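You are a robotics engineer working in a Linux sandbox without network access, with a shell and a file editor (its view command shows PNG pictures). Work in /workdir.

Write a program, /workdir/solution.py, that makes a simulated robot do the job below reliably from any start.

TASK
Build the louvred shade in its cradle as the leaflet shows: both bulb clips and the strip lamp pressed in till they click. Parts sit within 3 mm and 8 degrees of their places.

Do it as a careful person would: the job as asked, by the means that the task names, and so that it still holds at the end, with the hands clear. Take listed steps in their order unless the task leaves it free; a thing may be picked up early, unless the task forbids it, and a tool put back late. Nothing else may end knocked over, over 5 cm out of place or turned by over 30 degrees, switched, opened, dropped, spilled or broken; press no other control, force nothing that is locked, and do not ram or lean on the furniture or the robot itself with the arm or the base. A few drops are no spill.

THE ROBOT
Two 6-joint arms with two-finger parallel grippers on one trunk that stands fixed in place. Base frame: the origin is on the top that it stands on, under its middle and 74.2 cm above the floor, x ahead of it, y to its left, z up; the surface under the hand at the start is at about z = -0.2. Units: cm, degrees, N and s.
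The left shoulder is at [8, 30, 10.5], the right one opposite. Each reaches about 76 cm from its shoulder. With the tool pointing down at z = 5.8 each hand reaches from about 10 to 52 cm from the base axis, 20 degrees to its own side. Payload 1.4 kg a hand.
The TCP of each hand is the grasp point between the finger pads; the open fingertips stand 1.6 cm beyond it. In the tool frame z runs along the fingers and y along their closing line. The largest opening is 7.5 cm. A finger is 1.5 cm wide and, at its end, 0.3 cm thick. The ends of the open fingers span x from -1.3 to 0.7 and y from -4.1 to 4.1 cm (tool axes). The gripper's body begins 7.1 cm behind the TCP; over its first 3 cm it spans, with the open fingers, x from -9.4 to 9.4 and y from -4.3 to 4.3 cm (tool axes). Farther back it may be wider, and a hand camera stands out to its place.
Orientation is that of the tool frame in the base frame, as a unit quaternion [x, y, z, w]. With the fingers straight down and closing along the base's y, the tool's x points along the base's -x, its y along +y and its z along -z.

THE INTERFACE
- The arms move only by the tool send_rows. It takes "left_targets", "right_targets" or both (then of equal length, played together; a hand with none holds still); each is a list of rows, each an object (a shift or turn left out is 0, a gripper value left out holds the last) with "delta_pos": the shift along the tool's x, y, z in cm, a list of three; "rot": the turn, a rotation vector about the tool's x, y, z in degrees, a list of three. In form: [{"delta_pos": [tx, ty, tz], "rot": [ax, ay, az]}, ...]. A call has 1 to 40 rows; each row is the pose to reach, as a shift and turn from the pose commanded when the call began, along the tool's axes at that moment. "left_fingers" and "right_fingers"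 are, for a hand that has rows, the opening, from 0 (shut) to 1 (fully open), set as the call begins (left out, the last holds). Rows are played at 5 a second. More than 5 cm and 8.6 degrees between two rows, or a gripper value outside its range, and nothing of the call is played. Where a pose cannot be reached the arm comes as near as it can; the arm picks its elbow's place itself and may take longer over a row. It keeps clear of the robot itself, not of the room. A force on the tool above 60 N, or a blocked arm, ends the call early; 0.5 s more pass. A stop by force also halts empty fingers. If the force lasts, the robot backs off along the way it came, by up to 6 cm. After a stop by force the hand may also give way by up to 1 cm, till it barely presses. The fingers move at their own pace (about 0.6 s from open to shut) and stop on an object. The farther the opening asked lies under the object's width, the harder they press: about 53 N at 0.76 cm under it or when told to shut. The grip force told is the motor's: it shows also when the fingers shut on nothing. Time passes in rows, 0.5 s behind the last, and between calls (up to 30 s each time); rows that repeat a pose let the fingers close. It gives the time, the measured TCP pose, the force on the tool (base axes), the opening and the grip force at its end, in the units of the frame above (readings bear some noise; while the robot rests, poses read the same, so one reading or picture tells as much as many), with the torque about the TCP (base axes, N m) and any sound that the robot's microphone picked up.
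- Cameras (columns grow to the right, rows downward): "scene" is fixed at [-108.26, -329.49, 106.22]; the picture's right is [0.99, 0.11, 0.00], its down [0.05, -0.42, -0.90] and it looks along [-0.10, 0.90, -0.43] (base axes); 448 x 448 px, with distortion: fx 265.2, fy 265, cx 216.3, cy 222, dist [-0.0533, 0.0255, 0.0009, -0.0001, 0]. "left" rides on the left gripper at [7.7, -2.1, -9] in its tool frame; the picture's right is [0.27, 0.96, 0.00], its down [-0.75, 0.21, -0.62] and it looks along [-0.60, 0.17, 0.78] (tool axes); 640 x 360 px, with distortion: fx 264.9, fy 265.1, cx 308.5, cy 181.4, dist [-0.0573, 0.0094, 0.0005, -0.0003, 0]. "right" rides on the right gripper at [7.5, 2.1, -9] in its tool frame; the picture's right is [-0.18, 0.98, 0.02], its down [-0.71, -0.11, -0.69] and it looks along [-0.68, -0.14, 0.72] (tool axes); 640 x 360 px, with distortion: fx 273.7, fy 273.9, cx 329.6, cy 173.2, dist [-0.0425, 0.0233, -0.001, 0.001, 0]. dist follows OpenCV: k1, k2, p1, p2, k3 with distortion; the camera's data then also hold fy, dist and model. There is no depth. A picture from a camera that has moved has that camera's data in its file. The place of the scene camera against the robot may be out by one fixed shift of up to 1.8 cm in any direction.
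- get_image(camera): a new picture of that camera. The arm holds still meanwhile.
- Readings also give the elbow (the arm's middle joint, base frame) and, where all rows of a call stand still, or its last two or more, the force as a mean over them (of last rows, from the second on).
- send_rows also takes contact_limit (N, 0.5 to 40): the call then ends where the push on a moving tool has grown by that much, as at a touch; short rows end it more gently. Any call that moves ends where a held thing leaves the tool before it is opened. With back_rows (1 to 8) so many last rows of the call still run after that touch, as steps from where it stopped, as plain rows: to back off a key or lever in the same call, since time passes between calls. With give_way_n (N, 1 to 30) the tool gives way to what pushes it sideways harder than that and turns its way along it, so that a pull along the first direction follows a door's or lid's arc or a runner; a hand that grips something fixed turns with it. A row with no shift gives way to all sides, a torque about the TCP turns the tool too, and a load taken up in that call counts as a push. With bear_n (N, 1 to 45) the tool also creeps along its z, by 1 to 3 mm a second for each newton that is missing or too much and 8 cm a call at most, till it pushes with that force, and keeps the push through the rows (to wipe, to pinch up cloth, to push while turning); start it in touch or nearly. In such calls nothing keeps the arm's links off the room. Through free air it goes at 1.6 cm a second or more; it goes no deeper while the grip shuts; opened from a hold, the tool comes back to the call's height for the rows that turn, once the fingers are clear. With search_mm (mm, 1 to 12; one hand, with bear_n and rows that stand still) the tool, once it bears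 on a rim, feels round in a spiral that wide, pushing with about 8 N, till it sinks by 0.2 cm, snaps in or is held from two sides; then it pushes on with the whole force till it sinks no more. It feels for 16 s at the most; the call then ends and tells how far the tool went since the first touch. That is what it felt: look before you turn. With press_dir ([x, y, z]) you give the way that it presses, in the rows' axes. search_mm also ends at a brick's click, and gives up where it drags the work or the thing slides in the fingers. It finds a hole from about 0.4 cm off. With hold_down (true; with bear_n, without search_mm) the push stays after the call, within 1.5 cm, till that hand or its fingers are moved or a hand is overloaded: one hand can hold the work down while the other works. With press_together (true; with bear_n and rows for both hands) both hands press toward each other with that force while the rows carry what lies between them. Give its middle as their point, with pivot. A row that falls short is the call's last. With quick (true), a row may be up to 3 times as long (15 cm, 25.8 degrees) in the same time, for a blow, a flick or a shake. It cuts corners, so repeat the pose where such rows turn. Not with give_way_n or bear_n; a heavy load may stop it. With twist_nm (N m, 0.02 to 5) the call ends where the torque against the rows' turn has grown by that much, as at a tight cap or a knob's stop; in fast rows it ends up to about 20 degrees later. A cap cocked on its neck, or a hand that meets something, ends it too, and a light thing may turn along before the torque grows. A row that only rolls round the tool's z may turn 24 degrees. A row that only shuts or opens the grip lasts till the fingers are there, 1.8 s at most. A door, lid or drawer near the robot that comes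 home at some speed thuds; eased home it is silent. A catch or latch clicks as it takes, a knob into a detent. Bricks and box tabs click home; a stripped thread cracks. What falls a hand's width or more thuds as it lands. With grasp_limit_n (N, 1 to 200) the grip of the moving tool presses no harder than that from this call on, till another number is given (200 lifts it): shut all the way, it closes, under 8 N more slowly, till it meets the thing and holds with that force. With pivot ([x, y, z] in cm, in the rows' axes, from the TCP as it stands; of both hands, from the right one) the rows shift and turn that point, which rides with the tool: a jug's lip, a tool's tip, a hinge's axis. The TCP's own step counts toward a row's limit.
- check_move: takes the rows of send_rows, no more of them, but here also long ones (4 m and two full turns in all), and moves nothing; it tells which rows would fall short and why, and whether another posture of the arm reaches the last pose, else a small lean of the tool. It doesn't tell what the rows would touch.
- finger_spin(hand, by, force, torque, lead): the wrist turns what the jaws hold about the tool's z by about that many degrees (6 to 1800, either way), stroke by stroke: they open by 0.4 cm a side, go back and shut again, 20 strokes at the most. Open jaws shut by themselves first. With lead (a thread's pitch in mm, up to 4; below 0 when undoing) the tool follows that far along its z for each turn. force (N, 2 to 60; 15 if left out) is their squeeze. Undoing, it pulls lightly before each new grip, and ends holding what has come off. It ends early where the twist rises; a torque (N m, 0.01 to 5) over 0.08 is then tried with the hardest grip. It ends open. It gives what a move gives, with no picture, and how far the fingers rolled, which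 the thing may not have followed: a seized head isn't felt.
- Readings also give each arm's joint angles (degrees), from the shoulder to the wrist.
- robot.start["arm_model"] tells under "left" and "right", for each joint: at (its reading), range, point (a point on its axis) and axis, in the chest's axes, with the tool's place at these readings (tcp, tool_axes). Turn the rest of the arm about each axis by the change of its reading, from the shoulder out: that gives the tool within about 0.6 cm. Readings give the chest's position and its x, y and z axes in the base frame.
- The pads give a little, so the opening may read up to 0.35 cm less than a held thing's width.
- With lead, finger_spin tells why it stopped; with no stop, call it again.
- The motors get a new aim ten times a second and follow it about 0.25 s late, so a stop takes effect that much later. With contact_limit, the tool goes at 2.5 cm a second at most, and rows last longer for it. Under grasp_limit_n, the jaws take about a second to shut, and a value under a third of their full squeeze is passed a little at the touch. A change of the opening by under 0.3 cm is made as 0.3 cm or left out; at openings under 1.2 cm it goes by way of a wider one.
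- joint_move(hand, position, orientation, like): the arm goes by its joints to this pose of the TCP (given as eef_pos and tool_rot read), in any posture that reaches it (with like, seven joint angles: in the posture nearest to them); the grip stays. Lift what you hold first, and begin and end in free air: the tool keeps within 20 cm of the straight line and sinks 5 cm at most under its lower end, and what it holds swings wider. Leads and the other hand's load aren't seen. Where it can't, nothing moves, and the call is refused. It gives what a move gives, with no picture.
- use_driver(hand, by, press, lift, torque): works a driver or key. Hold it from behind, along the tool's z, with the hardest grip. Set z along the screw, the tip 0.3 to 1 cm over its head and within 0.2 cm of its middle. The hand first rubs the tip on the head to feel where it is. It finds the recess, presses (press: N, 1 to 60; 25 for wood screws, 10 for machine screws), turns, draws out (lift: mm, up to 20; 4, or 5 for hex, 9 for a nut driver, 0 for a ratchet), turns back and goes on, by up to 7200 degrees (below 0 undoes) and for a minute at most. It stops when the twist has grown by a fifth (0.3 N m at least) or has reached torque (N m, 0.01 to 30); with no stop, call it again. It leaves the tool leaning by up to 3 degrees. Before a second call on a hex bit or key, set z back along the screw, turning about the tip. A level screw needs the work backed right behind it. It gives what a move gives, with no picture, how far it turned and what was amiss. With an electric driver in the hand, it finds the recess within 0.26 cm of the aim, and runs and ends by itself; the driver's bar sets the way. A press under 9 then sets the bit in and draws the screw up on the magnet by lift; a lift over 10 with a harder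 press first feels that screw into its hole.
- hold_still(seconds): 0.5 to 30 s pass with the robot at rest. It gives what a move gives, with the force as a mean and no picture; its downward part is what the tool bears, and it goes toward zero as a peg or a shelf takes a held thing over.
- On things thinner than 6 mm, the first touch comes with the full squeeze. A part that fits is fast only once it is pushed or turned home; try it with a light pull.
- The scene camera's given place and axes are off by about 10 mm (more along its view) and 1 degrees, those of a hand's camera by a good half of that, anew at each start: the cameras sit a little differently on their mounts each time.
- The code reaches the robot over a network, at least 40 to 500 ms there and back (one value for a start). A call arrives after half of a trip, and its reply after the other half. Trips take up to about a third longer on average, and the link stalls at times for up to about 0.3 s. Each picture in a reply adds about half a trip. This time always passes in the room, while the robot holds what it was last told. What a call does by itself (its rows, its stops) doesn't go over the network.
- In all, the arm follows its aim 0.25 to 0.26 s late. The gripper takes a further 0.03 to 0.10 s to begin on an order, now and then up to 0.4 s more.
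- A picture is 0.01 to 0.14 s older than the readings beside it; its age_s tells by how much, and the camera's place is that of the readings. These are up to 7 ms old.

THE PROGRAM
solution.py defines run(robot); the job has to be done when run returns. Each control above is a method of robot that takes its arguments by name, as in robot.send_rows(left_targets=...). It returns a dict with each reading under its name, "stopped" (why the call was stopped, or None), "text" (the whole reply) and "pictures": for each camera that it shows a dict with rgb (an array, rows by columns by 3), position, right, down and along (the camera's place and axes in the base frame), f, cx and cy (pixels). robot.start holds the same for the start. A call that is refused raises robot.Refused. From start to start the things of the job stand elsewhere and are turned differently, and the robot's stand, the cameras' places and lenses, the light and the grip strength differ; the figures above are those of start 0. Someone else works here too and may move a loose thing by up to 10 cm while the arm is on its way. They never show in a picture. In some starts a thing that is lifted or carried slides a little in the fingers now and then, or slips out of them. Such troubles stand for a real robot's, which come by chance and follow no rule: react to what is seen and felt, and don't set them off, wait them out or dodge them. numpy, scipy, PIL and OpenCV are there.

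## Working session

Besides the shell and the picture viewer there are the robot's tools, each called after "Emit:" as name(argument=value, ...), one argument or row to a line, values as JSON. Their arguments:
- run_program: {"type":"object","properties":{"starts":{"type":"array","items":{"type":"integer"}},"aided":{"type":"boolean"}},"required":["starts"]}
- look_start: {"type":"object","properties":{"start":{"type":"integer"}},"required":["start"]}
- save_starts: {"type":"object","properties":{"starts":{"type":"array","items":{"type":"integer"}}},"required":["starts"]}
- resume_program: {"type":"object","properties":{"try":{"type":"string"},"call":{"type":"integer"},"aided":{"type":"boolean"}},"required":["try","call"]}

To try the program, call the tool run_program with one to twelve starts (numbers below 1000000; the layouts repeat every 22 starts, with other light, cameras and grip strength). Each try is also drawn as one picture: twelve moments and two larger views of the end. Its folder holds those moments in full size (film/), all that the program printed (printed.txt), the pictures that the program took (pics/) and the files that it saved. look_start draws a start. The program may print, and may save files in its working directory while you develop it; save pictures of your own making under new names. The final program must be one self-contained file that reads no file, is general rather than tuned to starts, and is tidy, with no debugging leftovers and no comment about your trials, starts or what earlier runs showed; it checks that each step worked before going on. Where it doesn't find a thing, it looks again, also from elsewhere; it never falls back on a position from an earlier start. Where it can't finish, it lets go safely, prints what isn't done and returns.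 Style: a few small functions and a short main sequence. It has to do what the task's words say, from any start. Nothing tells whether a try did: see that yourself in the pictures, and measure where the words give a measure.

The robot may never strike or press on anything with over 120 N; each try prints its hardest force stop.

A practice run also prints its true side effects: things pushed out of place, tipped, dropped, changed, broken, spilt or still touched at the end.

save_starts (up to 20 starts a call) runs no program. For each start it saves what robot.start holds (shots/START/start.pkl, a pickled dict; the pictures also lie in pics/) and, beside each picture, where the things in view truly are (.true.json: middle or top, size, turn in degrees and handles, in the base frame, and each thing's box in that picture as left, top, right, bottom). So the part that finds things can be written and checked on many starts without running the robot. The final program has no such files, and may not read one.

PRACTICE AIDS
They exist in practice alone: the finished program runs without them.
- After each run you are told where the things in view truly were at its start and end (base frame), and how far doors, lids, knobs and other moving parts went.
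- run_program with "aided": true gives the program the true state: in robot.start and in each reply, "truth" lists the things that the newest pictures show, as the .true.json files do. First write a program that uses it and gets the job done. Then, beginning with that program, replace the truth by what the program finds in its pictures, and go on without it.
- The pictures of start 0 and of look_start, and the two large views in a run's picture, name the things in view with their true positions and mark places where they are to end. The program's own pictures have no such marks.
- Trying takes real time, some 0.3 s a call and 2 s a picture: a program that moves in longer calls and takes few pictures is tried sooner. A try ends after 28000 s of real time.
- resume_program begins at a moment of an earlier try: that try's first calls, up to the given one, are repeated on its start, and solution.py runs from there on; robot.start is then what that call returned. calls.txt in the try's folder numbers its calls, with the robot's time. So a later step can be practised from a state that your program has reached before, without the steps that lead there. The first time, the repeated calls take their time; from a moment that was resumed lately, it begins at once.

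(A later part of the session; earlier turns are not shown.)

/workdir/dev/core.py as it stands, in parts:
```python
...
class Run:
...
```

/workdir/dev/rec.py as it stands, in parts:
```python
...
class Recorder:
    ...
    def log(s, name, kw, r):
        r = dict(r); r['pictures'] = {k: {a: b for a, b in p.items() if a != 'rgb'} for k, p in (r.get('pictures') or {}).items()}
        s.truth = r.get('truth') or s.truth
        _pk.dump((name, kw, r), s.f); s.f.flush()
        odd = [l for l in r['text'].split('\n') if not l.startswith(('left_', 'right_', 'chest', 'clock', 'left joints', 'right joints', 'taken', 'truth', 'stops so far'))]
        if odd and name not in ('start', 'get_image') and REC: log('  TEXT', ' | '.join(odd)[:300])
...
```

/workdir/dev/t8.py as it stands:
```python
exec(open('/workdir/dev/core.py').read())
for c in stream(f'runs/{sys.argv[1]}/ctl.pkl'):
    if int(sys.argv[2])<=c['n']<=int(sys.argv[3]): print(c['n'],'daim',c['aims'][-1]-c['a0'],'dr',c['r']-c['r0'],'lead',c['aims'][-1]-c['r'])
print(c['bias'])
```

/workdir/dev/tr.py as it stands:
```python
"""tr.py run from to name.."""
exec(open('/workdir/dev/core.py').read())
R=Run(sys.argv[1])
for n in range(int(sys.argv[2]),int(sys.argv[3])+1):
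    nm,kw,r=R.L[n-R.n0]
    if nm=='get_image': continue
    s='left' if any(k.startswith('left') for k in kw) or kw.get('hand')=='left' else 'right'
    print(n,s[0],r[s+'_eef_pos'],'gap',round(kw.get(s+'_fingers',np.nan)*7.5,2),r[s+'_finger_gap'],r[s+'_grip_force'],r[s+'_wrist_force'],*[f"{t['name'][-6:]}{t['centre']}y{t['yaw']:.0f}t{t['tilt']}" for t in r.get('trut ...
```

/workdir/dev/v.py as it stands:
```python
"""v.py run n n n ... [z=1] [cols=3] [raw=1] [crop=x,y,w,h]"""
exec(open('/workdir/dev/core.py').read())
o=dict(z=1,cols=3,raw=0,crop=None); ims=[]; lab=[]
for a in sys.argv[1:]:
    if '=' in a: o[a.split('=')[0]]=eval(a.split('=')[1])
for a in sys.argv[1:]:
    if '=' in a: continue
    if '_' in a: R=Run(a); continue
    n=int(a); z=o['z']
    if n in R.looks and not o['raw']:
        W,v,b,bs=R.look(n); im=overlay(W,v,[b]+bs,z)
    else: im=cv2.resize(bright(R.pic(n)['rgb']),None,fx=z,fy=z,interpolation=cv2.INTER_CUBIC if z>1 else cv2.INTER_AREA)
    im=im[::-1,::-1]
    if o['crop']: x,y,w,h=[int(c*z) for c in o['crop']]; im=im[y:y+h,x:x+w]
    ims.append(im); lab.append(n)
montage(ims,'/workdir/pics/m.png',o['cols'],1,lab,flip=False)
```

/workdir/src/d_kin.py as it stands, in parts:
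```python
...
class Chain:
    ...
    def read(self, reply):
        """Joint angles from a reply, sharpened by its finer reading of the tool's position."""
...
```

Emit:
run_program(
  starts=[4,5,6,8,14,21],
  aided=true,
)

```text
start 4: the program ran to its end; ended at 523 s after 239 calls; force stops 0; side effects: tr reflector is still touched; picture: runs/015_start4/film.png
truly, at the start (base frame, cm): slotted trough middle [23.7, 25.2, 2.9], turned 94.0 degrees; brass louvre middle [35.2, -29.2, 1.9], turned 3.0 degrees; brass louvre middle [38.5, -29.0, 1.9], turned 3.0 degrees; brass louvre middle [41.5, -28.8, 1.9], turned 3.0 degrees; brass louvre middle [44.6, -28.6, 1.9], turned 3.0 degrees; brass louvre middle [47.8, -28.5, 1.9], turned 3.0 degrees; brass louvre middle [50.9, -28.3, 1.9], turned 3.0 degrees; walnut end cheek middle [32.1, -29.4, 3.8], turned 3.0 degrees; walnut end cheek middle [54.1, -28.1, 3.8], turned 3.0 degrees; strip lamp middle [45.4, 3.6, 1.2], turned -83.0 degrees; dimmer packet middle [38.5, -43.9, 1.3], turned -9.0 degrees; white spares box inner wall middle [40.4, -54.7, 0.1], turned to 0.0 degrees (shut 90.0, open 0.0); white spares box wall top middle [40.4, -57.4, 0.1], turned to 0.0 degrees (shut 90.0, open 0.0); white spares box front wall middle [40.4, -60.0, 0.1], turned to -0.0 degrees (shut 90.0, open 0.0); white spares box left front ear middle [53.4, -59.9, 0.1], turned to -0.0 degrees (shut 90.0, open 0.0); leaflet middle [64.0, 2.1, 13.2], turned -87.0 degrees
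truly, at the end (base frame, cm): slotted trough middle [38.3, -5.1, 4.1], turned 93.0 degrees; reflector strip middle [39.3, -5.0, 5.3], turned 93.0 degrees; brass louvre middle [38.5, -29.0, 1.9], turned 3.0 degrees; brass louvre middle [41.5, -28.8, 1.9], turned 3.0 degrees; brass louvre middle [50.9, -28.3, 1.9], turned 3.0 degrees; walnut end cheek middle [32.1, -29.4, 3.8], turned 3.0 degrees; walnut end cheek middle [54.1, -28.1, 3.8], turned 3.0 degrees; bulb clip middle [14.1, -33.3, 0.9], turned 74.0 degrees; bulb clip middle [30.4, -20.9, 0.9], turned 53.0 degrees; strip lamp middle [45.4, 3.6, 1.2], turned -83.0 degrees; leaflet middle [64.0, 2.1, 13.2], turned -87.0 degrees; dimmer packet middle [38.5, -43.9, 1.3], turned -9.0 degrees; white spares box inner wall middle [40.4, -54.7, 0.1], turned to 0.0 degrees (shut 90.0, open 0.0)
truly, parts that move: white spares box inner wall turns from 90 (shut) to 0 (open) degrees: 0 at the start, 0 to 0 on the way, 0 at the end; white spares box wall top turns from 90 (shut) to 0 (open) degrees: 0 at the start, 0 to 0 on the way, 0 at the end; white spares box front wall turns from 90 (shut) to 0 (open) degrees: -0 at the start, -0 to -0 on the way, -0 at the end; white spares box left front ear turns from 90 (shut) to 0 (open) degrees: -0 at the start, -0 to -0 on the way, -0 at the end; white spares box right side turns from 90 (shut) to 0 (open) degrees: 0 at the start, 0 to 0 on the way, 0 at the end; white spares box right front ear turns from 90 (shut) to 0 (open) degrees: -0 at the start, -0 to -0 on the way, -0 at the end
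trough: stopped in row 6 (left hand): the held thing left the tool; the commanded pose is now the measured one
reflector: the fingers missed it
reflector: the fingers missed it
reflector: the fingers missed it
reflector: the fingers missed it
reflector: it does not go in
too many troubles

start 5: the program ran to its end; ended at 644 s after 276 calls; force stops 0; side effects: none; picture: runs/015_start5/film.png
truly, at the start (base frame, cm): slotted trough middle [37.4, 12.9, 2.6], turned -178.0 degrees; brass louvre middle [35.1, -34.3, 1.7], turned -5.0 degrees; brass louvre middle [38.1, -34.6, 1.7], turned -5.0 degrees; brass louvre middle [40.9, -34.8, 1.7], turned -5.0 degrees; brass louvre middle [44.1, -35.1, 1.7], turned -5.0 degrees; brass louvre middle [46.9, -35.3, 1.7], turned -5.0 degrees; walnut end cheek middle [29.0, -33.9, 3.5], turned -5.0 degrees; walnut end cheek middle [50.0, -35.5, 3.5], turned -5.0 degrees; strip lamp middle [49.7, -8.4, 2.1], turned -95.0 degrees; dimmer packet middle [27.1, -45.2, 1.2], turned 7.0 degrees; leaflet middle [63.5, -9.5, 13.1], turned -95.0 degrees; white spares box inner wall middle [28.7, -56.6, 0.0], turned to 0.0 degrees (shut 90.0, open 0.0); white spares box left front ear middle [41.0, -63.2, 0.0], turned to -0.0 degrees (shut 90.0, open 0.0); white spares box front wall middle [28.1, -61.8, 0.0], turned to -0.0 degrees (shut 90.0, open 0.0)
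truly, at the end (base frame, cm): slotted trough middle [37.9, -10.4, 3.8], turned 86.0 degrees; reflector strip middle [38.0, -10.5, 2.0], turned 85.0 degrees; brass louvre middle [31.9, -34.1, 1.7], turned -5.0 degrees; brass louvre middle [35.1, -34.3, 1.7], turned -5.0 degrees; brass louvre middle [38.1, -34.6, 1.7], turned -5.0 degrees; brass louvre middle [40.9, -34.8, 1.7], turned -5.0 degrees; brass louvre middle [44.1, -35.1, 1.7], turned -5.0 degrees; brass louvre middle [46.9, -35.3, 1.7], turned -5.0 degrees; walnut end cheek middle [29.0, -33.9, 3.5], turned -5.0 degrees; bulb clip middle [14.0, -18.8, 0.7], turned 30.0 degrees; dimmer packet middle [27.1, -45.2, 1.2], turned 7.0 degrees; white spares box inner wall middle [28.7, -56.6, 0.0], turned to 0.0 degrees (shut 90.0, open 0.0); white spares box wall top middle [28.4, -59.2, 0.0], turned to 0.0 degrees (shut 90.0, open 0.0); white spares box front wall middle [28.1, -61.8, 0.0], turned to -0.0 degrees (shut 90.0, open 0.0); white spares box left front ear middle [41.0, -63.2, 0.0], turned to -0.0 degrees (shut 90.0, open 0.0); white spares box middle [27.0, -70.8, 0.0], turned 173.0 degrees
truly, parts that move: white spares box inner wall turns from 90 (shut) to 0 (open) degrees: 0 at the start, 0 to 0 on the way, 0 at the end; white spares box left front ear turns from 90 (shut) to 0 (open) degrees: -0 at the start, -0 to -0 on the way, -0 at the end; white spares box front wall turns from 90 (shut) to 0 (open) degrees: -0 at the start, -0 to -0 on the way, -0 at the end; white spares box wall top turns from 90 (shut) to 0 (open) degrees: 0 at the start, 0 to 0 on the way, 0 at the end; white spares box right front ear turns from 90 (shut) to 0 (open) degrees: -0 at the start, -0 to -0 on the way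, -0 at the end; white spares box back wall turns from 90 (shut) to 0 (open) degrees: -0 at the start, -0 to -0 on the way, -0 at the end; white spares box right side turns from 90 (shut) to 0 (open) degrees: 0 at the start, 0 to 0 on the way, 0 at the end; white spares box lid turns from 90 (shut) to 0 (open) degrees: 0 at the start, 0 to 0 on the way, 0 at the end
clip: the clip is not to be seen
clip: the clip is not to be seen
clip: the clip is not to be seen
clip: the clip is not to be seen
clip: there is no way to grip it
clip: there is no way to grip it
too many troubles

start 6: the program ran to its end; ended at 272 s after 129 calls; force stops 0; side effects: the hand isn't clear of tr reflector; picture: runs/015_start6/film.png
truly, at the start (base frame, cm): slotted trough middle [28.0, 25.2, 2.7], turned 8.0 degrees; reflector strip middle [18.9, -4.2, 0.4], turned 118.0 degrees; brass louvre middle [34.7, -24.5, 1.6], turned 7.0 degrees; brass louvre middle [37.9, -24.1, 1.6], turned 7.0 degrees; brass louvre middle [41.2, -23.8, 1.6], turned 7.0 degrees; brass louvre middle [44.4, -23.4, 1.6], turned 7.0 degrees; brass louvre middle [47.8, -23.0, 1.6], turned 7.0 degrees; brass louvre middle [50.8, -22.6, 1.6], turned 7.0 degrees; walnut end cheek middle [31.6, -24.9, 3.6], turned 7.0 degrees; walnut end cheek middle [54.2, -22.2, 3.6], turned 7.0 degrees; strip lamp middle [47.4, 7.0, 2.0], turned -83.0 degrees; dimmer packet middle [41.0, -42.0, 1.1], turned -37.0 degrees; white spares box inner wall middle [38.8, -50.3, -0.2], turned to 0.0 degrees (shut 90.0, open 0.0); white spares box wall top middle [38.6, -52.9, -0.2], turned to 0.0 degrees (shut 90.0, open 0.0); white spares box front wall middle [38.4, -55.6, -0.2], turned to -0.0 degrees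 (shut 90.0, open 0.0); leaflet middle [61.5, 5.8, 12.9], turned -83.0 degrees
truly, at the end (base frame, cm): slotted trough middle [36.6, -0.1, 4.0], turned -83.0 degrees; reflector strip middle [36.5, -0.1, 2.0], turned 97.0 degrees; brass louvre middle [34.7, -24.5, 1.6], turned 7.0 degrees; brass louvre middle [37.9, -24.1, 1.6], turned 7.0 degrees; walnut end cheek middle [31.6, -24.9, 3.6], turned 7.0 degrees; walnut end cheek middle [54.2, -22.2, 3.6], turned 7.0 degrees; bulb clip middle [16.8, -22.3, 0.6], turned -134.0 degrees; bulb clip middle [17.6, -31.9, 0.6], turned -133.0 degrees; strip lamp middle [47.4, 7.0, 2.0], turned -83.0 degrees; leaflet middle [61.5, 5.8, 12.9], turned -83.0 degrees; dimmer packet middle [41.0, -42.0, 1.1], turned -37.0 degrees; white spares box inner wall middle [38.8, -50.3, -0.2], turned to 0.0 degrees (shut 90.0, open 0.0)
truly, parts that move: white spares box inner wall turns from 90 (shut) to 0 (open) degrees: 0 at the start, 0 to 0 on the way, 0 at the end; white spares box wall top turns from 90 (shut) to 0 (open) degrees: 0 at the start, 0 to 0 on the way, 0 at the end; white spares box front wall turns from 90 (shut) to 0 (open) degrees: -0 at the start, -0 to -0 on the way, -0 at the end; white spares box right front ear turns from 90 (shut) to 0 (open) degrees: -0 at the start, -0 to -0 on the way, -0 at the end; white spares box left front ear turns from 90 (shut) to 0 (open) degrees: -0 at the start, -0 to -0 on the way, -0 at the end; white spares box right side turns from 90 (shut) to 0 (open) degrees: 0 at the start, 0 to 0 on the way, 0 at the end
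reflector: it is not where it was
reflector: stopped in row 4 (right hand): the held thing left the tool; the commanded pose is now the measured one
reflector: there is no way to grip it
reflector: there is no way to grip it
reflector: there is no way to grip it
reflector: there is no way to grip it
too many troubles

start 8: the program ran to its end; ended at 649 s after 291 calls; force stops 0; side effects: the hand isn't clear of tr trough; picture: runs/015_start8/film.png
truly, at the start (base frame, cm): slotted trough middle [33.8, 19.8, 2.3], turned -139.0 degrees; reflector strip middle [19.4, -2.1, 0.1], turned -175.0 degrees; brass louvre middle [33.9, -29.0, 1.3], turned 0.0 degrees; brass louvre middle [37.1, -29.1, 1.3], turned 0.0 degrees; brass louvre middle [40.2, -29.1, 1.3], turned 0.0 degrees; brass louvre middle [43.1, -29.1, 1.3], turned 0.0 degrees; brass louvre middle [46.3, -29.1, 1.3], turned 0.0 degrees; brass louvre middle [49.2, -29.1, 1.3], turned 0.0 degrees; walnut end cheek middle [30.9, -29.0, 3.2], turned 0.0 degrees; walnut end cheek middle [52.3, -29.1, 3.2], turned 0.0 degrees; bulb clip middle [17.6, -26.4, 0.4], turned 66.0 degrees; bulb clip middle [45.9, -3.2, 0.4], turned -135.0 degrees; strip lamp middle [49.8, -2.1, 1.7], turned -90.0 degrees; dimmer packet middle [36.5, -43.4, 0.8], turned -47.0 degrees; white spares box inner wall middle [37.9, -56.0, -0.4], turned to 0.0 degrees (shut 90.0, open 0.0); white spares box wall top middle [36.9, -58.4, -0.4], turned to 0.0 degrees (shut 90.0, open 0.0)
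truly, at the end (base frame, cm): slotted trough middle [38.2, -5.1, 3.5], turned 90.0 degrees; reflector strip middle [38.3, -5.1, 1.7], turned -91.0 degrees; brass louvre middle [33.9, -29.0, 1.3], turned 0.0 degrees; brass louvre middle [37.1, -29.1, 1.3], turned 0.0 degrees; brass louvre middle [40.2, -29.1, 1.3], turned 0.0 degrees; brass louvre middle [43.1, -29.1, 1.3], turned 0.0 degrees; brass louvre middle [46.3, -29.1, 1.3], turned 0.0 degrees; brass louvre middle [49.2, -29.1, 1.3], turned 0.0 degrees; walnut end cheek middle [30.9, -29.0, 3.2], turned 0.0 degrees; walnut end cheek middle [52.3, -29.1, 3.2], turned 0.0 degrees; bulb clip middle [17.6, -26.4, 0.4], turned 66.0 degrees; bulb clip middle [45.9, -3.2, 0.4], turned -135.0 degrees; strip lamp middle [49.8, -2.1, 1.7], turned -90.0 degrees; leaflet middle [64.2, -3.0, 12.7], turned -89.0 degrees; dimmer packet middle [36.5, -43.4, 0.8], turned -47.0 degrees
truly, parts that move: white spares box inner wall turns from 90 (shut) to 0 (open) degrees: 0 at the start, 0 to 0 on the way, 0 at the end; white spares box wall top turns from 90 (shut) to 0 (open) degrees: 0 at the start, 0 to 0 on the way, 0 at the end; white spares box right front ear turns from 90 (shut) to 0 (open) degrees: -0 at the start, -0 to -0 on the way, -0 at the end; white spares box front wall turns from 90 (shut) to 0 (open) degrees: -0 at the start, -0 to -0 on the way, -0 at the end; white spares box right side turns from 90 (shut) to 0 (open) degrees: 0 at the start, 0 to 0 on the way, 0 at the end
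reflector: it does not go in
clip: it is not where it was
clip: it is not where it was
clip: it is not where it was
clip: it is not where it was
clip: it is not where it was
too many troubles

start 14: the program ran to its end; ended at 332 s after 166 calls; force stops 0; side effects: tr clip1 is still touched; picture: runs/015_start14/film.png
truly, at the start (base frame, cm): slotted trough middle [32.6, 66.0, 2.0], turned 174.0 degrees; reflector strip middle [31.7, 44.4, -0.3], turned 89.0 degrees; brass louvre middle [37.8, 9.4, 1.0], turned -5.0 degrees; brass louvre middle [40.9, 9.2, 1.0], turned -5.0 degrees; brass louvre middle [43.9, 8.9, 1.0], turned -5.0 degrees; brass louvre middle [47.0, 8.7, 1.0], turned -5.0 degrees; brass louvre middle [50.2, 8.4, 1.0], turned -5.0 degrees; walnut end cheek middle [31.4, 10.0, 2.9], turned -5.0 degrees; walnut end cheek middle [53.4, 8.1, 2.9], turned -5.0 degrees; strip lamp middle [52.8, 35.3, 1.4], turned -95.0 degrees; white spares box left side middle [39.1, -32.4, -0.8], turned to 0.0 degrees (shut 90.0, open 0.0); white spares box left front ear middle [38.1, -23.2, -0.8], turned to -0.0 degrees (shut 90.0, open 0.0); white spares box left back ear middle [40.0, -41.3, -0.8], turned to 0.0 degrees (shut 90.0, open 0.0); white spares box middle [26.1, -33.7, -0.8], turned -174.0 degrees; white spares box front wall middle [25.2, -24.7, -0.8], turned to -0.0 degrees (shut 90.0, open 0.0); white spares box wall top middle [24.9, -22.0, -0.8], turned to 0.0 degrees (shut 90.0, open 0.0)
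truly, at the end (base frame, cm): slotted trough middle [40.9, 33.4, 3.2], turned -95.0 degrees; reflector strip middle [40.8, 33.4, 1.3], turned 85.0 degrees; walnut end cheek middle [31.4, 10.0, 2.9], turned -5.0 degrees; walnut end cheek middle [53.4, 8.1, 2.9], turned -5.0 degrees; bulb clip middle [16.3, 24.0, 0.0], turned -47.0 degrees; bulb clip middle [23.4, 31.1, 3.2], turned -43.0 degrees; white spares box middle [26.1, -33.7, -0.8], turned -174.0 degrees; white spares box right side middle [13.2, -35.0, -0.8], turned to 0.0 degrees (shut 90.0, open 0.0); white spares box front wall middle [25.2, -24.7, -0.8], turned to -0.0 degrees (shut 90.0, open 0.0); white spares box wall top middle [24.9, -22.0, -0.8], turned to 0.0 degrees (shut 90.0, open 0.0); white spares box back wall middle [27.1, -42.7, -0.8], turned to -0.0 degrees (shut 90.0, open 0.0); white spares box right back ear middle [14.1, -43.9, -0.8], turned to 0.0 degrees (shut 90.0, open 0.0); white spares box inner wall middle [24.7, -19.4, -0.8], turned to 0.0 degrees (shut 90.0, open 0.0); white spares box left side middle [39.1, -32.4, -0.8], turned to 0.0 degrees (shut 90.0, open 0.0); white spares box left front ear middle [38.1, -23.2, -0.8], turned to -0.0 degrees (shut 90.0, open 0.0); white spares box lid middle [27.9, -51.1, -0.8], turned to 0.0 degrees (shut 90.0, open 0.0)
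truly, parts that move: white spares box left side turns from 90 (shut) to 0 (open) degrees: 0 at the start, 0 to 0 on the way, 0 at the end; white spares box left front ear turns from 90 (shut) to 0 (open) degrees: -0 at the start, -0 to -0 on the way, -0 at the end; white spares box left back ear turns from 90 (shut) to 0 (open) degrees: 0 at the start, 0 to 0 on the way, 0 at the end; white spares box front wall turns from 90 (shut) to 0 (open) degrees: -0 at the start, -0 to -0 on the way, -0 at the end; white spares box wall top turns from 90 (shut) to 0 (open) degrees: 0 at the start, 0 to 0 on the way, 0 at the end; white spares box right side turns from 90 (shut) to 0 (open) degrees: 0 at the start, 0 to 0 on the way, 0 at the end; white spares box back wall turns from 90 (shut) to 0 (open) degrees: -0 at the start, -0 to -0 on the way, -0 at the end; white spares box inner wall turns from 90 (shut) to 0 (open) degrees: 0 at the start, 0 to 0 on the way, 0 at the end
trough: it is not where it was
clip: there is no way to grip it
clip: there is no way to grip it
clip: there is no way to grip it
clip: there is no way to grip it
clip: there is no way to grip it
too many troubles

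start 21: the program ran to its end; ended at 374 s after 160 calls; force stops 0; side effects: the hand isn't clear of tr clip0; picture: runs/015_start21/film.png
truly, at the start (base frame, cm): slotted trough middle [47.9, 34.5, 2.1], turned 152.0 degrees; reflector strip middle [25.6, 13.9, -0.2], turned -137.0 degrees; brass louvre middle [22.1, -9.3, 1.1], turned -46.0 degrees; brass louvre middle [24.2, -11.5, 1.1], turned -46.0 degrees; brass louvre middle [26.4, -13.8, 1.1], turned -46.0 degrees; brass louvre middle [28.6, -16.1, 1.1], turned -46.0 degrees; walnut end cheek middle [15.3, -2.2, 3.1], turned -46.0 degrees; walnut end cheek middle [30.9, -18.5, 3.1], turned -46.0 degrees; strip lamp middle [48.1, 2.6, 1.5], turned -136.0 degrees; dimmer packet middle [6.1, -11.3, 0.6], turned -68.0 degrees; leaflet middle [57.7, -7.6, 12.4], turned -136.0 degrees; leaflet middle [4.9, -57.9, 12.4], turned -136.0 degrees
truly, at the end (base frame, cm): slotted trough middle [38.0, 8.7, 3.4], turned 43.0 degrees; brass louvre middle [17.5, -4.5, 1.1], turned -46.0 degrees; brass louvre middle [22.1, -9.3, 1.1], turned -46.0 degrees; brass louvre middle [24.2, -11.5, 1.1], turned -46.0 degrees; brass louvre middle [26.4, -13.8, 1.1], turned -46.0 degrees; brass louvre middle [28.6, -16.1, 1.1], turned -46.0 degrees; walnut end cheek middle [15.3, -2.2, 3.1], turned -46.0 degrees; walnut end cheek middle [30.9, -18.5, 3.1], turned -46.0 degrees; bulb clip middle [12.1, 14.7, 0.1], turned 16.0 degrees; bulb clip middle [23.2, 29.7, 0.1], turned -169.0 degrees; strip lamp middle [48.1, 2.6, 1.5], turned -136.0 degrees; dimmer packet middle [6.1, -11.3, 0.6], turned -68.0 degrees; leaflet middle [4.9, -57.9, 12.4], turned -136.0 degrees; white spares box front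 wall middle [-15.1, -22.8, -0.7], turned to -0.0 degrees (shut 90.0, open 0.0); white spares box middle [-16.7, -31.7, -0.7], turned 170.0 degrees; white spares box inner wall middle [-14.2, -17.6, -0.7], turned to 0.0 degrees (shut 90.0, open 0.0)
truly, parts that move: white spares box front wall turns from 90 (shut) to 0 (open) degrees: -0 at the start, -0 to -0 on the way, -0 at the end; white spares box inner wall turns from 90 (shut) to 0 (open) degrees: 0 at the start, 0 to 0 on the way, 0 at the end; white spares box back wall turns from 90 (shut) to 0 (open) degrees: -0 at the start, -0 to -0 on the way, -0 at the end; white spares box left front ear turns from 90 (shut) to 0 (open) degrees: -0 at the start, -0 to -0 on the way, -0 at the end; white spares box left side turns from 90 (shut) to 0 (open) degrees: 0 at the start, 0 to 0 on the way, 0 at the end; white spares box left back ear turns from 90 (shut) to 0 (open) degrees: 0 at the start, 0 to 0 on the way, 0 at the end
reflector: it is not where it was
clip: the arm fell short
clip: the arm fell short
clip: the arm fell short
clip: the arm fell short
clip: the arm fell short
too many troubles
```

```bash
cd /workdir; sed -n '13,15p;40,42p' /tmp/mem.txt; dev/l 015_start4 0 160 'load|lag|seen' | cut -c1-130
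```

```text
Mem:            3983        1423        2330          13         452        2560
301888 21.9 python3.13
298736 12.3 python3.13
Mem:            3983        1037        2756          13         414        2946
354136 10.7 python3.13
272160 10.6 python3.13
66 cradle [38.41 -4.46 0 0 0 -85.8] 1.05 [-6.12 16.09 0 0 0 -1.2]
66 scan 1 [1.18 2.82 5.69]
68 find rack .42 [43.66 -28.16 3.64] True
68 find trough .48 [23.41 25.54 2.86] True
68 find reflector .67 [19.72 -10 .85] True
68 find lamp .58 [45.56 4.31 1.09] False
68 find packet .83 [39.09 -43.16 1.55] True
68 find clip .45 [14.75 -33.15 .70] True
68 find clip .45 [30.72 -20.49 .88] True
68 === 0 trough cpu 28
68 plan 0 left 21.87 2.30 [38.40 -4.40 1.09 -.1 0 94.3] cpu 28
71   view trough [.55 .51 .48]
73   view trough [.59 .56 .52]
75 grip [.16 .02 .07 0 .4 -.2] .31 .31
77   view trough [.36 .56 .53]
77 in hand [.03 .03 .03 .1 .2 .2] 
78   TEXT stopped in row 6 (left hand): the held thing left the tool; the commanded pose is now the measured one
78 TROUBLE stopped in row 6 (left hand): the held thing left the tool; the commanded pose is now the measured one
78 scan 7 [2.14 3.10 4.50]
92 find trough .59 [23.57 22.49 2.90] True
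92 plan 0 left 21.43 2.30 [38.38 -4.41 1.09 -.1 0 94.2] cpu 31
94   view trough [.55 .51 .47]
96   view trough [.59 .56 .53]
98 grip [-.28 .20 .04 -.3 -.5 -.1] .31 .31
100   view trough [.39 .55 .51]
100 in hand [-.01 .03 0 .2 0 .2] 
102   view trough [.51 .48 .44] [.66]
102 in hand = [-.05 .66 4.90 .9 -.6 -.1]
105   view trough [.50 .46 .43] [.64]
105 in hand = [.07 .67 2.86 1.1 -.8 -.5]
107 lined 2 [.10 .03 0 .1 .8 -.1] 3.25
108 peck [.20 -.02 1.58 .5 -2.3 .2] T[38.2, -5.1, 5.5] 93.0 2
109 down [.31 -.04 .17 -.2 -.2 .2] T[38.2, -4.9, 4.1] 93.0 1
113 check trough 1 [.49 .12] [.50 .35] .66 T[38.2, -4.9, 4.1] 93.0 0
113 === 1 reflector cpu 32
113 plan 0 right 14.85 6.98 [38.38 -4.41 2.19 -.1 0 94.2] cpu 32
116   view reflector [.52 .48 .44]
118   view reflector [.47 .43 .38]
120 grip [-.29 -.84 -.53 .3 -.7 1.9] .25 5.21
123 TROUBLE the fingers missed it
123 plan 0 right 14.89 6.98 [38.38 -4.41 2.19 -.1 0 94.2] cpu 32
125   view reflector [.11 .08 .42]
127   view reflector [.47 .43 .39]
129 grip [-.47 -.72 -.42 .1 -1.1 1.6] .43 5.21
132 TROUBLE the fingers missed it
132 plan 0 right 14.87 6.98 [38.39 -4.41 2.19 -.1 0 94.3] cpu 32
134   view reflector [.25 .21 0]
136   view reflector [.22 .18 -.03]
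138 grip [-.26 -.90 -.36 .4 -.8 1.2] .53 5.21
141 TROUBLE the fingers missed it
141 plan 0 right 14.83 6.98 [38.43 -4.36 2.19 -.1 0 94.5] cpu 32
143   view reflector [.24 .20 .18]
145   view reflector [.22 .18 -.04]
147 grip [-.28 -1.02 -.40 1.0 -.8 1.1] .47 5.21
150 TROUBLE the fingers missed it
150 plan 0 right 14.74 6.98 [38.43 -4.37 2.19 -.1 0 94.5] cpu 33
152   view reflector [.24 .20 .38]
154   view reflector [.47 .43 .39]
156 grip [-.44 -.72 -.27 -.1 -1.1 1.3] 5.08 5.21
158   view reflector [.04 .41 .39]
158 in hand [-.04 -.04 -.04 .5 .3 -3.1] 
160   view reflector [.43 .41 .40] [.47 .48]
160 in hand = [-.45 -1.33 7.73 -.9 -.9 -1.4]
```

```bash
cd /workdir; python - <<'E'
exec(open('/workdir/dev/core.py').read())
R=Run('015_start4')
for n in (68,69,77,78,79,113): print(n,R.L[n][2]['right_eef_pos'],R.L[n][2]['right_wrist_force'])
E
python dev/t8.py 015_start4 115 119;  dev/l 015_start6 91 160 'load|lag|seen|view' | cut -c1-130; python dev/tr.py 015_start6 116 129 reflector
```

```text
115 daim [ 62.24  19.67   7.24 -19.56  -2.31 -36.77] dr [ 60.4   18.8    5.99 -18.3   -1.3  -37.5 ] lead [ 2.03  0.27  2.16 -0.53 -0.35 -0.02]
117 daim [ 0.04  1.46  3.44 -4.92  1.79  1.55] dr [ 0.    1.3   3.59 -5.01  1.1   0.1 ] lead [ 2.06  0.43  2.   -0.44  0.35  1.43]
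119 daim [ 0.06  1.89  3.18 -5.08 -1.75  0.13] dr [-0.1   2.01  2.63 -3.49 -0.8   0.2 ] lead [ 2.23  0.31  2.56 -2.04 -0.6   1.36]
[ 0.7   0.28  0.4   0.64  0.73  0.71  0.67 -0.42  0.43 -0.17 -0.3   0.27  0.18 -0.05  0.72]
92 TROUBLE it is not where it was
92 scan 7 [2.68 3.22 4.49]
108 find reflector .67 [18.26 4.98 .93] True
108 plan 0 right 11.71 6.98 [35.33 -1.31 2.26 -.1 0 95.1] cpu 36
114 grip [.17 .19 -.11 -.1 .2 -.2] 5.20 5.38
116 in hand [.01 -.02 -.01 .3 .1 .5] 
118 in hand = [.60 .29 7.01 -.2 -.3 -.5]
121 in hand = [.05 -.20 1.99 -.2 -.3 .2]
123 lined 2 [-.02 0 0 .3 .7 0] 2.00
124 peck [.07 -.03 .99 -.6 -.9 0] T(-.01 -.01 .88 y0 t1)
125 down [.11 -.12 .73 -.1 0 0] T(-.02 -.11 .58 y0 t0)
127 wedged 5.75 5.49
129   TEXT stopped in row 4 (right hand): the held thing left the tool; the commanded pose is now the measured one
129 TROUBLE stopped in row 4 (right hand): the held thing left the tool; the commanded pose is now the measured one
129 TROUBLE there is no way to grip it
129 TROUBLE there is no way to grip it
129 TROUBLE there is no way to grip it
129 TROUBLE there is no way to grip it
129 END cpu 41
117 r [37.05, -6.17, 10.87] gap nan 5.2 52.8 [-5.7, -4.8, -3.8]  strip[36.9, -0.6, 8.9]y96t1
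119 r [36.44, -5.27, 5.8] gap nan 5.2 52.9 [0.1, -1.7, 1.9]  strip[36.4, -0.1, 3.9]y97t1
120 r [36.52, -5.41, 5.91] gap nan 5.2 52.7 [-0.3, -1.2, -1.4]  strip[36.4, -0.1, 3.9]y97t1
122 r [36.63, -5.33, 5.95] gap nan 5.2 53.4 [1.8, 1.0, 0.1]  strip[36.5, 0.0, 3.9]y97t1
123 r [36.79, -5.24, 5.93] gap nan 5.2 53.2 [-0.3, 0.1, -1.2]  strip[36.7, 0.1, 3.9]y97t1
124 r [36.69, -5.41, 4.93] gap nan 5.2 53.1 [-1.1, -0.6, -1.6]  strip[36.5, 0.0, 2.9]y97t1
125 r [36.72, -5.55, 4.65] gap nan 5.2 53.2 [5.7, 5.3, 0.2]  strip[36.4, -0.1, 2.6]y97t0
126 r [36.64, -5.52, 4.57] gap nan 5.2 53.4 [0.0, -0.4, -1.1]  strip[36.5, -0.1, 2.6]y97t0
127 r [36.73, -5.47, 4.63] gap 5.75 5.49 0.0 [0.6, 2.0, -0.7]  strip[36.6, -0.1, 2.0]y97t1
128 r [36.72, -5.44, 4.63] gap 5.09 5.2 11.6 [0.6, 0.5, 0.8]  strip[36.5, -0.1, 2.0]y97t1
129 r [36.77, -5.46, 4.94] gap nan 4.99 0.1 [0.2, -0.8, -0.9]  strip[36.5, -0.1, 2.0]y97t0Traceback (most recent call last):
  File "<stdin>", line 3, in <module>
KeyError: 'right_eef_pos'
```

```bash
cd /workdir; dev/l 015_start5 0 999 'load|lag|seen|view|hand' | cut -c1-110; dev/l 015_start8 0 999 'load|lag|seen|view|hand|lined' | cut -c1-110
```

```text
66 cradle [38.69 -10.77 0 0 0 -94.7] .99 [-6.32 15.46 0 0 0 -1.3]
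66 scan 1 [1.34 2.60 5.30]
68 find rack .42 [40.26 -34.90 3.46] True
68 find trough .53 [38.15 12.59 2.72] True
68 find reflector .72 [18.44 -3.21 .70] True
68 find lamp .61 [50.59 -8.65 2.13] False
68 find packet .80 [27.83 -45.47 1.15] True
68 find clip .54 [14.78 -18.99 .76] True
68 find clip .20  False
68 === 0 trough cpu 30
68 plan 0 left 25.57 2.30 [38.68 -10.72 1.04 0 0 -94.6] cpu 30
75 grip [-.14 -.20 -.03 .6 -.4 -.1] .27 .30
83 lined 1 [.02 -.03 0 -1.1 .1 0] 3.10
84 peck [.07 .10 2.04 1.5 -.6 .1] T[37.8, -10.5, 5.9] 85.0 1
85 down [.12 .10 .03 -.2 -.3 0] T[37.9, -10.4, 3.9] 85.0 0
89 check trough 1 [.44 .11] [.44 .21] .63 T[37.9, -10.4, 3.8] 85.0 0
89 === 1 reflector cpu 31
89 plan 0 right 12.75 6.98 [38.67 -10.72 2.08 0 0 85.4] cpu 31
96 grip [.08 .05 .02 0 .1 .1] 4.78 4.95
111 lined 8 [-.08 -.04 0 .4 .4 0] 1.73
112 peck [.06 -.07 .79 -.8 -.9 .1] T(.01 -.10 .82 y0 t1)
113 down [.08 -.05 .78 0 -.2 .1] T(.01 -.10 .82 y0 t1)
115 wedged 5.33 5.13
118 check reflector 1 [.49 .16] [.53 .51] .55 T(.09 .10 .02 y-1 t0)
118 === 2 clip cpu 32
118 scan 14 [.50 1.73 2.83]
148 find clip .28  False
148 scan 16 [1.17 2.09 2.97]
182 find clip .21  False
182 scan 15 [1.12 1.68 2.79]
214 find clip .22  False
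214 scan 15 [1.50 1.98 2.88]
246 find clip .15  False
246 scan 14 [.95 1.75 2.70]
276 find clip .38 [21.73 -44.94 1.30] True
276 TROUBLE there is no way to grip it
276 TROUBLE there is no way to grip it
276 END cpu 48
1   TEXT head pan, tilt: [-3.8, 57.3]
2   TEXT head pan, tilt: [-3.8, 57.3]
3   TEXT head pan, tilt: [-3.8, 57.3]
4   TEXT head pan, tilt: [-3.8, 57.3]
5   TEXT head pan, tilt: [-3.8, 57.3]
7   TEXT head pan, tilt: [-3.8, 57.3]
9   TEXT head pan, tilt: [-3.8, 57.3]
11   TEXT head pan, tilt: [-3.8, 57.3]
13   TEXT head pan, tilt: [-3.8, 57.3]
15   TEXT head pan, tilt: [-3.8, 57.3]
17   TEXT head pan, tilt: [-3.8, 57.3]
19   TEXT head pan, tilt: [-3.8, 57.3]
21   TEXT head pan, tilt: [-3.8, 57.3]
23   TEXT head pan, tilt: [-3.8, 57.3]
25   TEXT head pan, tilt: [-3.8, 57.3]
27   TEXT head pan, tilt: [-3.8, 57.3]
29   TEXT head pan, tilt: [-3.8, 57.3]
31   TEXT head pan, tilt: [-3.8, 57.3]
33   TEXT head pan, tilt: [-3.8, 57.3]
35   TEXT head pan, tilt: [-3.8, 57.3]
36   TEXT head pan, tilt: [-3.8, 57.3]
38   TEXT head pan, tilt: [-3.8, 57.3]
40   TEXT head pan, tilt: [-3.8, 57.3]
42   TEXT head pan, tilt: [-3.8, 57.3]
44   TEXT head pan, tilt: [-3.8, 57.3]
46   TEXT head pan, tilt: [-3.8, 57.3]
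48   TEXT head pan, tilt: [-3.8, 57.3]
50   TEXT head pan, tilt: [-3.8, 57.3]
52   TEXT head pan, tilt: [-3.8, 57.3]
54   TEXT head pan, tilt: [-3.8, 57.3]
56   TEXT head pan, tilt: [-3.8, 57.3]
58   TEXT head pan, tilt: [-3.8, 57.3]
60   TEXT head pan, tilt: [-3.8, 57.3]
62   TEXT head pan, tilt: [-3.8, 57.3]
64   TEXT head pan, tilt: [-3.8, 57.3]
66   TEXT head pan, tilt: [-3.8, 57.3]
66 cradle [37.78 -4.92 0 0 0 -90.1] 1.02 [-5.88 16.34 0 0 0 1.1]
66 scan 0 [1.17 2.64 5.92]
66 find rack .42 [41.33 -28.92 3.54] True
66 find trough .46 [33.27 19.88 2.75] True
66 find reflector .67 [18.88 -2.07 .83] True
66 find lamp .60 [49.58 -2.00 1.97] False
66 find packet .67 [36.27 -43.42 .99] False
66 find clip .45 [17.19 -26.33 .80] True
66 find clip .35 [45.42 -3.00 .87] True
66 === 0 trough cpu 33
66 plan 0 left 20.52 2.30 [37.78 -4.87 1.06 .1 -.1 -90.0] cpu 33
67   TEXT head pan, tilt: [-3.8, 57.3]
69   TEXT head pan, tilt: [-3.8, 57.3]
71   TEXT head pan, tilt: [-3.8, 57.3]
72   TEXT head pan, tilt: [-3.8, 57.3]
72 grip [.02 .04 .01 .2 .3 0] .28 .31
73   TEXT head pan, tilt: [-3.8, 57.3]
75   TEXT head pan, tilt: [-3.8, 57.3]
77   TEXT head pan, tilt: [-3.8, 57.3]
78   TEXT head pan, tilt: [-3.8, 57.3]
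80   TEXT head pan, tilt: [-3.8, 57.3]
81   TEXT head pan, tilt: [-3.8, 57.3]
82   TEXT head pan, tilt: [-3.8, 57.3]
83   TEXT head pan, tilt: [-3.8, 57.3]
83 peck [-.09 .24 1.96 1.2 -.4 -.1] T[38.1, -4.8, 5.2] 90.0 2
84   TEXT head pan, tilt: [-3.8, 57.3]
84 down [-.22 -.03 .35 -.9 .3 0] T[38.1, -5.0, 3.5] 90.0 0
85   TEXT head pan, tilt: [-3.8, 57.3]
86   TEXT head pan, tilt: [-3.8, 57.3]
87   TEXT head pan, tilt: [-3.8, 57.3]
88 check trough 1 [.39 .16] [.23 .77] .55 T[38.1, -5.0, 3.5] 90.0 0
88 === 1 reflector cpu 34
88 plan 0 right 24.54 6.98 [37.77 -4.87 2.13 -.1 0 90.0] cpu 34
89   TEXT head pan, tilt: [-3.8, 57.3]
90   TEXT head pan, tilt: [-3.8, 57.3]
92   TEXT head pan, tilt: [-3.8, 57.3]
94   TEXT head pan, tilt: [-3.8, 57.3]
95   TEXT head pan, tilt: [-3.8, 57.3]
95 grip [0 -.13 .03 -.1 0 0] 4.90 5.07
96   TEXT head pan, tilt: [-3.8, 57.3]
97 route 10 -.32
98   TEXT head pan, tilt: [-3.8, 57.3]
100   TEXT head pan, tilt: [-3.8, 57.3]
101   TEXT head pan, tilt: [-3.8, 57.3]
103   TEXT head pan, tilt: [-3.8, 57.3]
104   TEXT head pan, tilt: [-3.8, 57.3]
105   TEXT head pan, tilt: [-3.8, 57.3]
105 peck [.05 .01 1.07 -1.0 -.5 -.1] T(-.10 0 1.26 y0 t1)
106   TEXT head pan, tilt: [-3.8, 57.3]
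107   TEXT head pan, tilt: [-3.8, 57.3]
109   TEXT head pan, tilt: [-3.8, 57.3]
110   TEXT head pan, tilt: [-3.8, 57.3]
111   TEXT head pan, tilt: [-3.8, 57.3]
112   TEXT head pan, tilt: [-3.8, 57.3]
112 peck [.11 .18 .97 -.2 -.5 -.5] T(0 0 1.26 y0 t1)
113   TEXT head pan, tilt: [-3.8, 57.3]
114   TEXT head pan, tilt: [-3.8, 57.3]
116   TEXT head pan, tilt: [-3.8, 57.3]
117   TEXT head pan, tilt: [-3.8, 57.3]
118   TEXT head pan, tilt: [-3.8, 57.3]
118 peck [-.09 -.05 1.03 -.6 -.4 .7] T(-.10 0 1.26 y1 t1)
119   TEXT head pan, tilt: [-3.8, 57.3]
120   TEXT head pan, tilt: [-3.8, 57.3]
122   TEXT head pan, tilt: [-3.8, 57.3]
123   TEXT head pan, tilt: [-3.8, 57.3]
124   TEXT head pan, tilt: [-3.8, 57.3]
125   TEXT head pan, tilt: [-3.8, 57.3]
126   TEXT head pan, tilt: [-3.8, 57.3]
127   TEXT head pan, tilt: [-3.8, 57.3]
128   TEXT head pan, tilt: [-3.8, 57.3]
129   TEXT head pan, tilt: [-3.8, 57.3]
129 peck [.10 -.23 .99 -.7 -1.0 -.7] T(.10 -.20 1.36 y-1 t0)
130   TEXT head pan, tilt: [-3.8, 57.3]
131   TEXT head pan, tilt: [-3.8, 57.3]
133   TEXT head pan, tilt: [-3.8, 57.3]
134   TEXT head pan, tilt: [-3.8, 57.3]
135   TEXT head pan, tilt: [-3.8, 57.3]
136   TEXT head pan, tilt: [-3.8, 57.3]
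137   TEXT head pan, tilt: [-3.8, 57.3]
138   TEXT head pan, tilt: [-3.8, 57.3]
138 peck [-.02 -.12 1.07 -.8 -.9 .1] T(0 -.20 1.16 y0 t0)
139   TEXT head pan, tilt: [-3.8, 57.3]
140   TEXT head pan, tilt: [-3.8, 57.3]
142   TEXT head pan, tilt: [-3.8, 57.3]
143   TEXT head pan, tilt: [-3.8, 57.3]
144   TEXT head pan, tilt: [-3.8, 57.3]
144 peck [-.06 .26 1.24 .4 -.3 .8] T(0 .20 1.46 y1 t1)
145   TEXT head pan, tilt: [-3.8, 57.3]
146   TEXT head pan, tilt: [-3.8, 57.3]
148   TEXT head pan, tilt: [-3.8, 57.3]
149   TEXT head pan, tilt: [-3.8, 57.3]
150   TEXT head pan, tilt: [-3.8, 57.3]
151   TEXT head pan, tilt: [-3.8, 57.3]
152   TEXT head pan, tilt: [-3.8, 57.3]
153   TEXT head pan, tilt: [-3.8, 57.3]
153 peck [.30 .05 1.13 -.3 -1.4 -1.4] T(.30 0 1.36 y-2 t1)
154   TEXT head pan, tilt: [-3.8, 57.3]
155   TEXT head pan, tilt: [-3.8, 57.3]
157   TEXT head pan, tilt: [-3.8, 57.3]
158   TEXT head pan, tilt: [-3.8, 57.3]
159   TEXT head pan, tilt: [-3.8, 57.3]
160   TEXT head pan, tilt: [-3.8, 57.3]
160 peck [-.05 -.25 1.10 -1.4 -.4 1.2] T(0 -.10 1.16 y1 t1)
161   TEXT head pan, tilt: [-3.8, 57.3]
162   TEXT head pan, tilt: [-3.8, 57.3]
164   TEXT head pan, tilt: [-3.8, 57.3]
165   TEXT head pan, tilt: [-3.8, 57.3]
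165 peck [.01 -.17 1.05 -.6 -.6 0] T(.10 0 1.16 y0 t0)
166   TEXT head pan, tilt: [-3.8, 57.3]
167   TEXT head pan, tilt: [-3.8, 57.3]
169   TEXT head pan, tilt: [-3.8, 57.3]
170   TEXT head pan, tilt: [-3.8, 57.3]
171   TEXT head pan, tilt: [-3.8, 57.3]
172   TEXT head pan, tilt: [-3.8, 57.3]
173   TEXT head pan, tilt: [-3.8, 57.3]
174   TEXT head pan, tilt: [-3.8, 57.3]
175   TEXT head pan, tilt: [-3.8, 57.3]
176   TEXT head pan, tilt: [-3.8, 57.3]
177   TEXT head pan, tilt: [-3.8, 57.3]
178   TEXT head pan, tilt: [-3.8, 57.3]
178 peck [.22 .16 1.08 -.1 -1.1 -.6] T(.20 .10 1.36 y-1 t1)
179   TEXT head pan, tilt: [-3.8, 57.3]
179 TROUBLE it does not go in
179 plan 1 right 9.76 6.98 [22.78 -4.91 0 0 0 120.0] cpu 37
179 route 10 -.16
180   TEXT head pan, tilt: [-3.8, 57.3]
182   TEXT head pan, tilt: [-3.8, 57.3]
183   TEXT head pan, tilt: [-3.8, 57.3]
184   TEXT head pan, tilt: [-3.8, 57.3]
185   TEXT head pan, tilt: [-3.8, 57.3]
186   TEXT head pan, tilt: [-3.8, 57.3]
187 plan 0 right 12.44 6.98 [37.69 -4.76 2.20 0 -.1 90.0] cpu 38
188   TEXT head pan, tilt: [-3.8, 57.3]
190   TEXT head pan, tilt: [-3.8, 57.3]
192   TEXT head pan, tilt: [-3.8, 57.3]
193   TEXT head pan, tilt: [-3.8, 57.3]
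193 grip [.04 .03 .05 -.2 .2 0] 4.90 5.07
194   TEXT head pan, tilt: [-3.8, 57.3]
196   TEXT head pan, tilt: [-3.8, 57.3]
198   TEXT head pan, tilt: [-3.8, 57.3]
199   TEXT head pan, tilt: [-3.8, 57.3]
201   TEXT head pan, tilt: [-3.8, 57.3]
202   TEXT head pan, tilt: [-3.8, 57.3]
203   TEXT head pan, tilt: [-3.8, 57.3]
203 peck [.13 -.15 .49 -1.4 -.8 -.1] T(0 -.10 .56 y0 t1)
204   TEXT head pan, tilt: [-3.8, 57.3]
204 down [.02 -.07 .74 0 0 -.2] T(0 0 .76 y-1 t1)
205   TEXT head pan, tilt: [-3.8, 57.3]
206   TEXT head pan, tilt: [-3.8, 57.3]
206 wedged 5.45 5.15
207   TEXT head pan, tilt: [-3.8, 57.3]
208   TEXT head pan, tilt: [-3.8, 57.3]
209   TEXT head pan, tilt: [-3.8, 57.3]
210   TEXT head pan, tilt: [-3.8, 57.3]
211 check reflector 1 [.54 .17] [.56 .41] .53 T(0 .09 .06 y-1 t0)
211 === 2 clip cpu 39
211 plan 2 right 26.21 4.76 [22.06 -.17 .90 -46.7 80.9 46.7] cpu 40
212   TEXT head pan, tilt: [-3.8, 57.3]
213 TROUBLE it is not where it was
213 scan 7 [1.67 2.54 4.06]
214   TEXT head pan, tilt: [-3.8, 57.3]
215   TEXT head pan, tilt: [-3.8, 57.3]
217   TEXT head pan, tilt: [-3.8, 57.3]
219   TEXT head pan, tilt: [-3.8, 57.3]
221   TEXT head pan, tilt: [-3.8, 57.3]
223   TEXT head pan, tilt: [-3.8, 57.3]
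224   TEXT head pan, tilt: [-3.8, 57.3]
226   TEXT head pan, tilt: [-3.8, 57.3]
228   TEXT head pan, tilt: [-3.8, 57.3]
229 find clip .40 [45.44 -3.07 .79] True
229 plan 2 right 26.28 4.76 [22.06 -.17 .90 -46.7 80.9 46.7] cpu 42
230   TEXT head pan, tilt: [-3.8, 57.3]
232   TEXT head pan, tilt: [-3.8, 57.3]
233 TROUBLE it is not where it was
233 scan 7 [2.02 2.77 3.72]
234   TEXT head pan, tilt: [-3.8, 57.3]
235   TEXT head pan, tilt: [-3.8, 57.3]
237   TEXT head pan, tilt: [-3.8, 57.3]
239   TEXT head pan, tilt: [-3.8, 57.3]
240   TEXT head pan, tilt: [-3.8, 57.3]
242   TEXT head pan, tilt: [-3.8, 57.3]
244   TEXT head pan, tilt: [-3.8, 57.3]
246   TEXT head pan, tilt: [-3.8, 57.3]
248   TEXT head pan, tilt: [-3.8, 57.3]
249 find clip .42 [45.56 -3.10 .81] True
249 plan 2 right 26.14 4.76 [22.06 -.17 .90 -46.7 80.9 46.7] cpu 44
250   TEXT head pan, tilt: [-3.8, 57.3]
251 TROUBLE it is not where it was
251 scan 8 [2.36 3.11 4.09]
252   TEXT head pan, tilt: [-3.8, 57.3]
253   TEXT head pan, tilt: [-3.8, 57.3]
255   TEXT head pan, tilt: [-3.8, 57.3]
257   TEXT head pan, tilt: [-3.8, 57.3]
259   TEXT head pan, tilt: [-3.8, 57.3]
261   TEXT head pan, tilt: [-3.8, 57.3]
262   TEXT head pan, tilt: [-3.8, 57.3]
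264   TEXT head pan, tilt: [-3.8, 57.3]
266   TEXT head pan, tilt: [-3.8, 57.3]
268   TEXT head pan, tilt: [-3.8, 57.3]
269 find clip .34 [45.45 -3.10 .75] True
269 plan 2 right 26.57 4.76 [22.06 -.17 .90 -46.7 80.9 46.7] cpu 46
270   TEXT head pan, tilt: [-3.8, 57.3]
271 TROUBLE it is not where it was
271 scan 8 [1.88 2.94 4.12]
272   TEXT head pan, tilt: [-3.8, 57.3]
273   TEXT head pan, tilt: [-3.8, 57.3]
275   TEXT head pan, tilt: [-3.8, 57.3]
277   TEXT head pan, tilt: [-3.8, 57.3]
279   TEXT head pan, tilt: [-3.8, 57.3]
281   TEXT head pan, tilt: [-3.8, 57.3]
283   TEXT head pan, tilt: [-3.8, 57.3]
284   TEXT head pan, tilt: [-3.8, 57.3]
286   TEXT head pan, tilt: [-3.8, 57.3]
288   TEXT head pan, tilt: [-3.8, 57.3]
289 find clip .36 [45.47 -3.12 .85] True
289 plan 2 right 26.04 4.76 [22.06 -.17 .90 -46.7 80.9 46.7] cpu 48
290   TEXT head pan, tilt: [-3.8, 57.3]
291 TROUBLE it is not where it was
291 END cpu 48
```

```bash
cd /workdir; sed -i "s/'stops so far'))/'stops so far', 'head'))/" dev/rec.py; sed -i 's/| grep -Ev "${4:-XXXX}"/| grep -v "head pan" | grep -Ev "${4:-XXXX}" | uniq | head -${5:-60} | cut -c1-170/' dev/l; dev/l 015_start14 140 999 'load|lag|seen|view|lined' 14; dev/l 015_start21 140 999 'load|lag|seen|view|lined' 14; grep -m1 "TEXT.*reach" runs/015_start21/log.txt; python - <<'E'
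exec(open('/workdir/dev/core.py').read())
R=Run('015_start5'); print({(tuple(t['centre']),t['yaw'],t['tilt']) for e in R.L for t in e[2].get('truth') or [] if 'clip' in t['name']})
E
python dev/v.py 015_start8 213 233 z=1.2 cols=2
```

```text
140 in hand = [.10 .07 2.03 -.1 -.3 -.4]
152 peck [-.07 -.12 .94 -1.8 .5 .2] T(.01 -.10 .92 y0 t2)
153 down [.03 -.14 .76 -.4 -.2 -.1] T(-.10 -.01 .82 y0 t1)
155 wedged 5.57 5.36
158 check reflector 1 [.52 .15] [.52 .24] .49 T(.01 -.10 .02 y0 t0)
158 === 2 clip cpu 40
158 plan 1 left 50.82 4.76 [24.82 28.67 .16 5.2 9.1 -59.8] cpu 40
164 grip [.31 .09 -.10 -.2 1.2 .2] 2.86 2.89
166 in hand [.13 .03 .11 -1.3 1.0 .6] 
166 TROUBLE there is no way to grip it
166 END cpu 62
141   TEXT left hand out of reach, approached as far as the arm can: row 5 (row 5: the arm would meet the robot's body; short by .5 cm and 0 degrees)
142 TROUBLE the arm fell short
142 plan 1 left 44.36 4.76 [13.98 11.53 .17 10.5 6.0 -119.6] cpu 42
142 route 59 -.99
147   TEXT left hand out of reach, approached as far as the arm can: row 5 (row 5: the arm would meet the robot's body; short by .6 cm and 0 degrees)
148 TROUBLE the arm fell short
148 plan 1 left 44.34 4.76 [13.98 11.53 .17 10.5 6.0 -119.6] cpu 43
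148 route 59 -.99
153   TEXT left hand out of reach, approached as far as the arm can: row 5 (row 5: the arm would meet the robot's body; short by .6 cm and 0 degrees)
154 TROUBLE the arm fell short
154 plan 1 left 44.32 4.76 [13.98 11.53 .17 10.5 6.0 -119.6] cpu 45
154 route 59 -.98
159   TEXT left hand out of reach, approached as far as the arm can: row 5 (row 5: the arm would meet the robot's body; short by .4 cm and 0 degrees)
160 TROUBLE the arm fell short
135   TEXT left hand out of reach, approached as far as the arm can: row 5 (row 5: the arm would meet the robot's body; short by 0.4 cm and 0.0 degrees)
{((53.9, -39.1, 0.7), -160.0, 90), ((14.0, -18.8, 0.7), 30.0, 90)}
```

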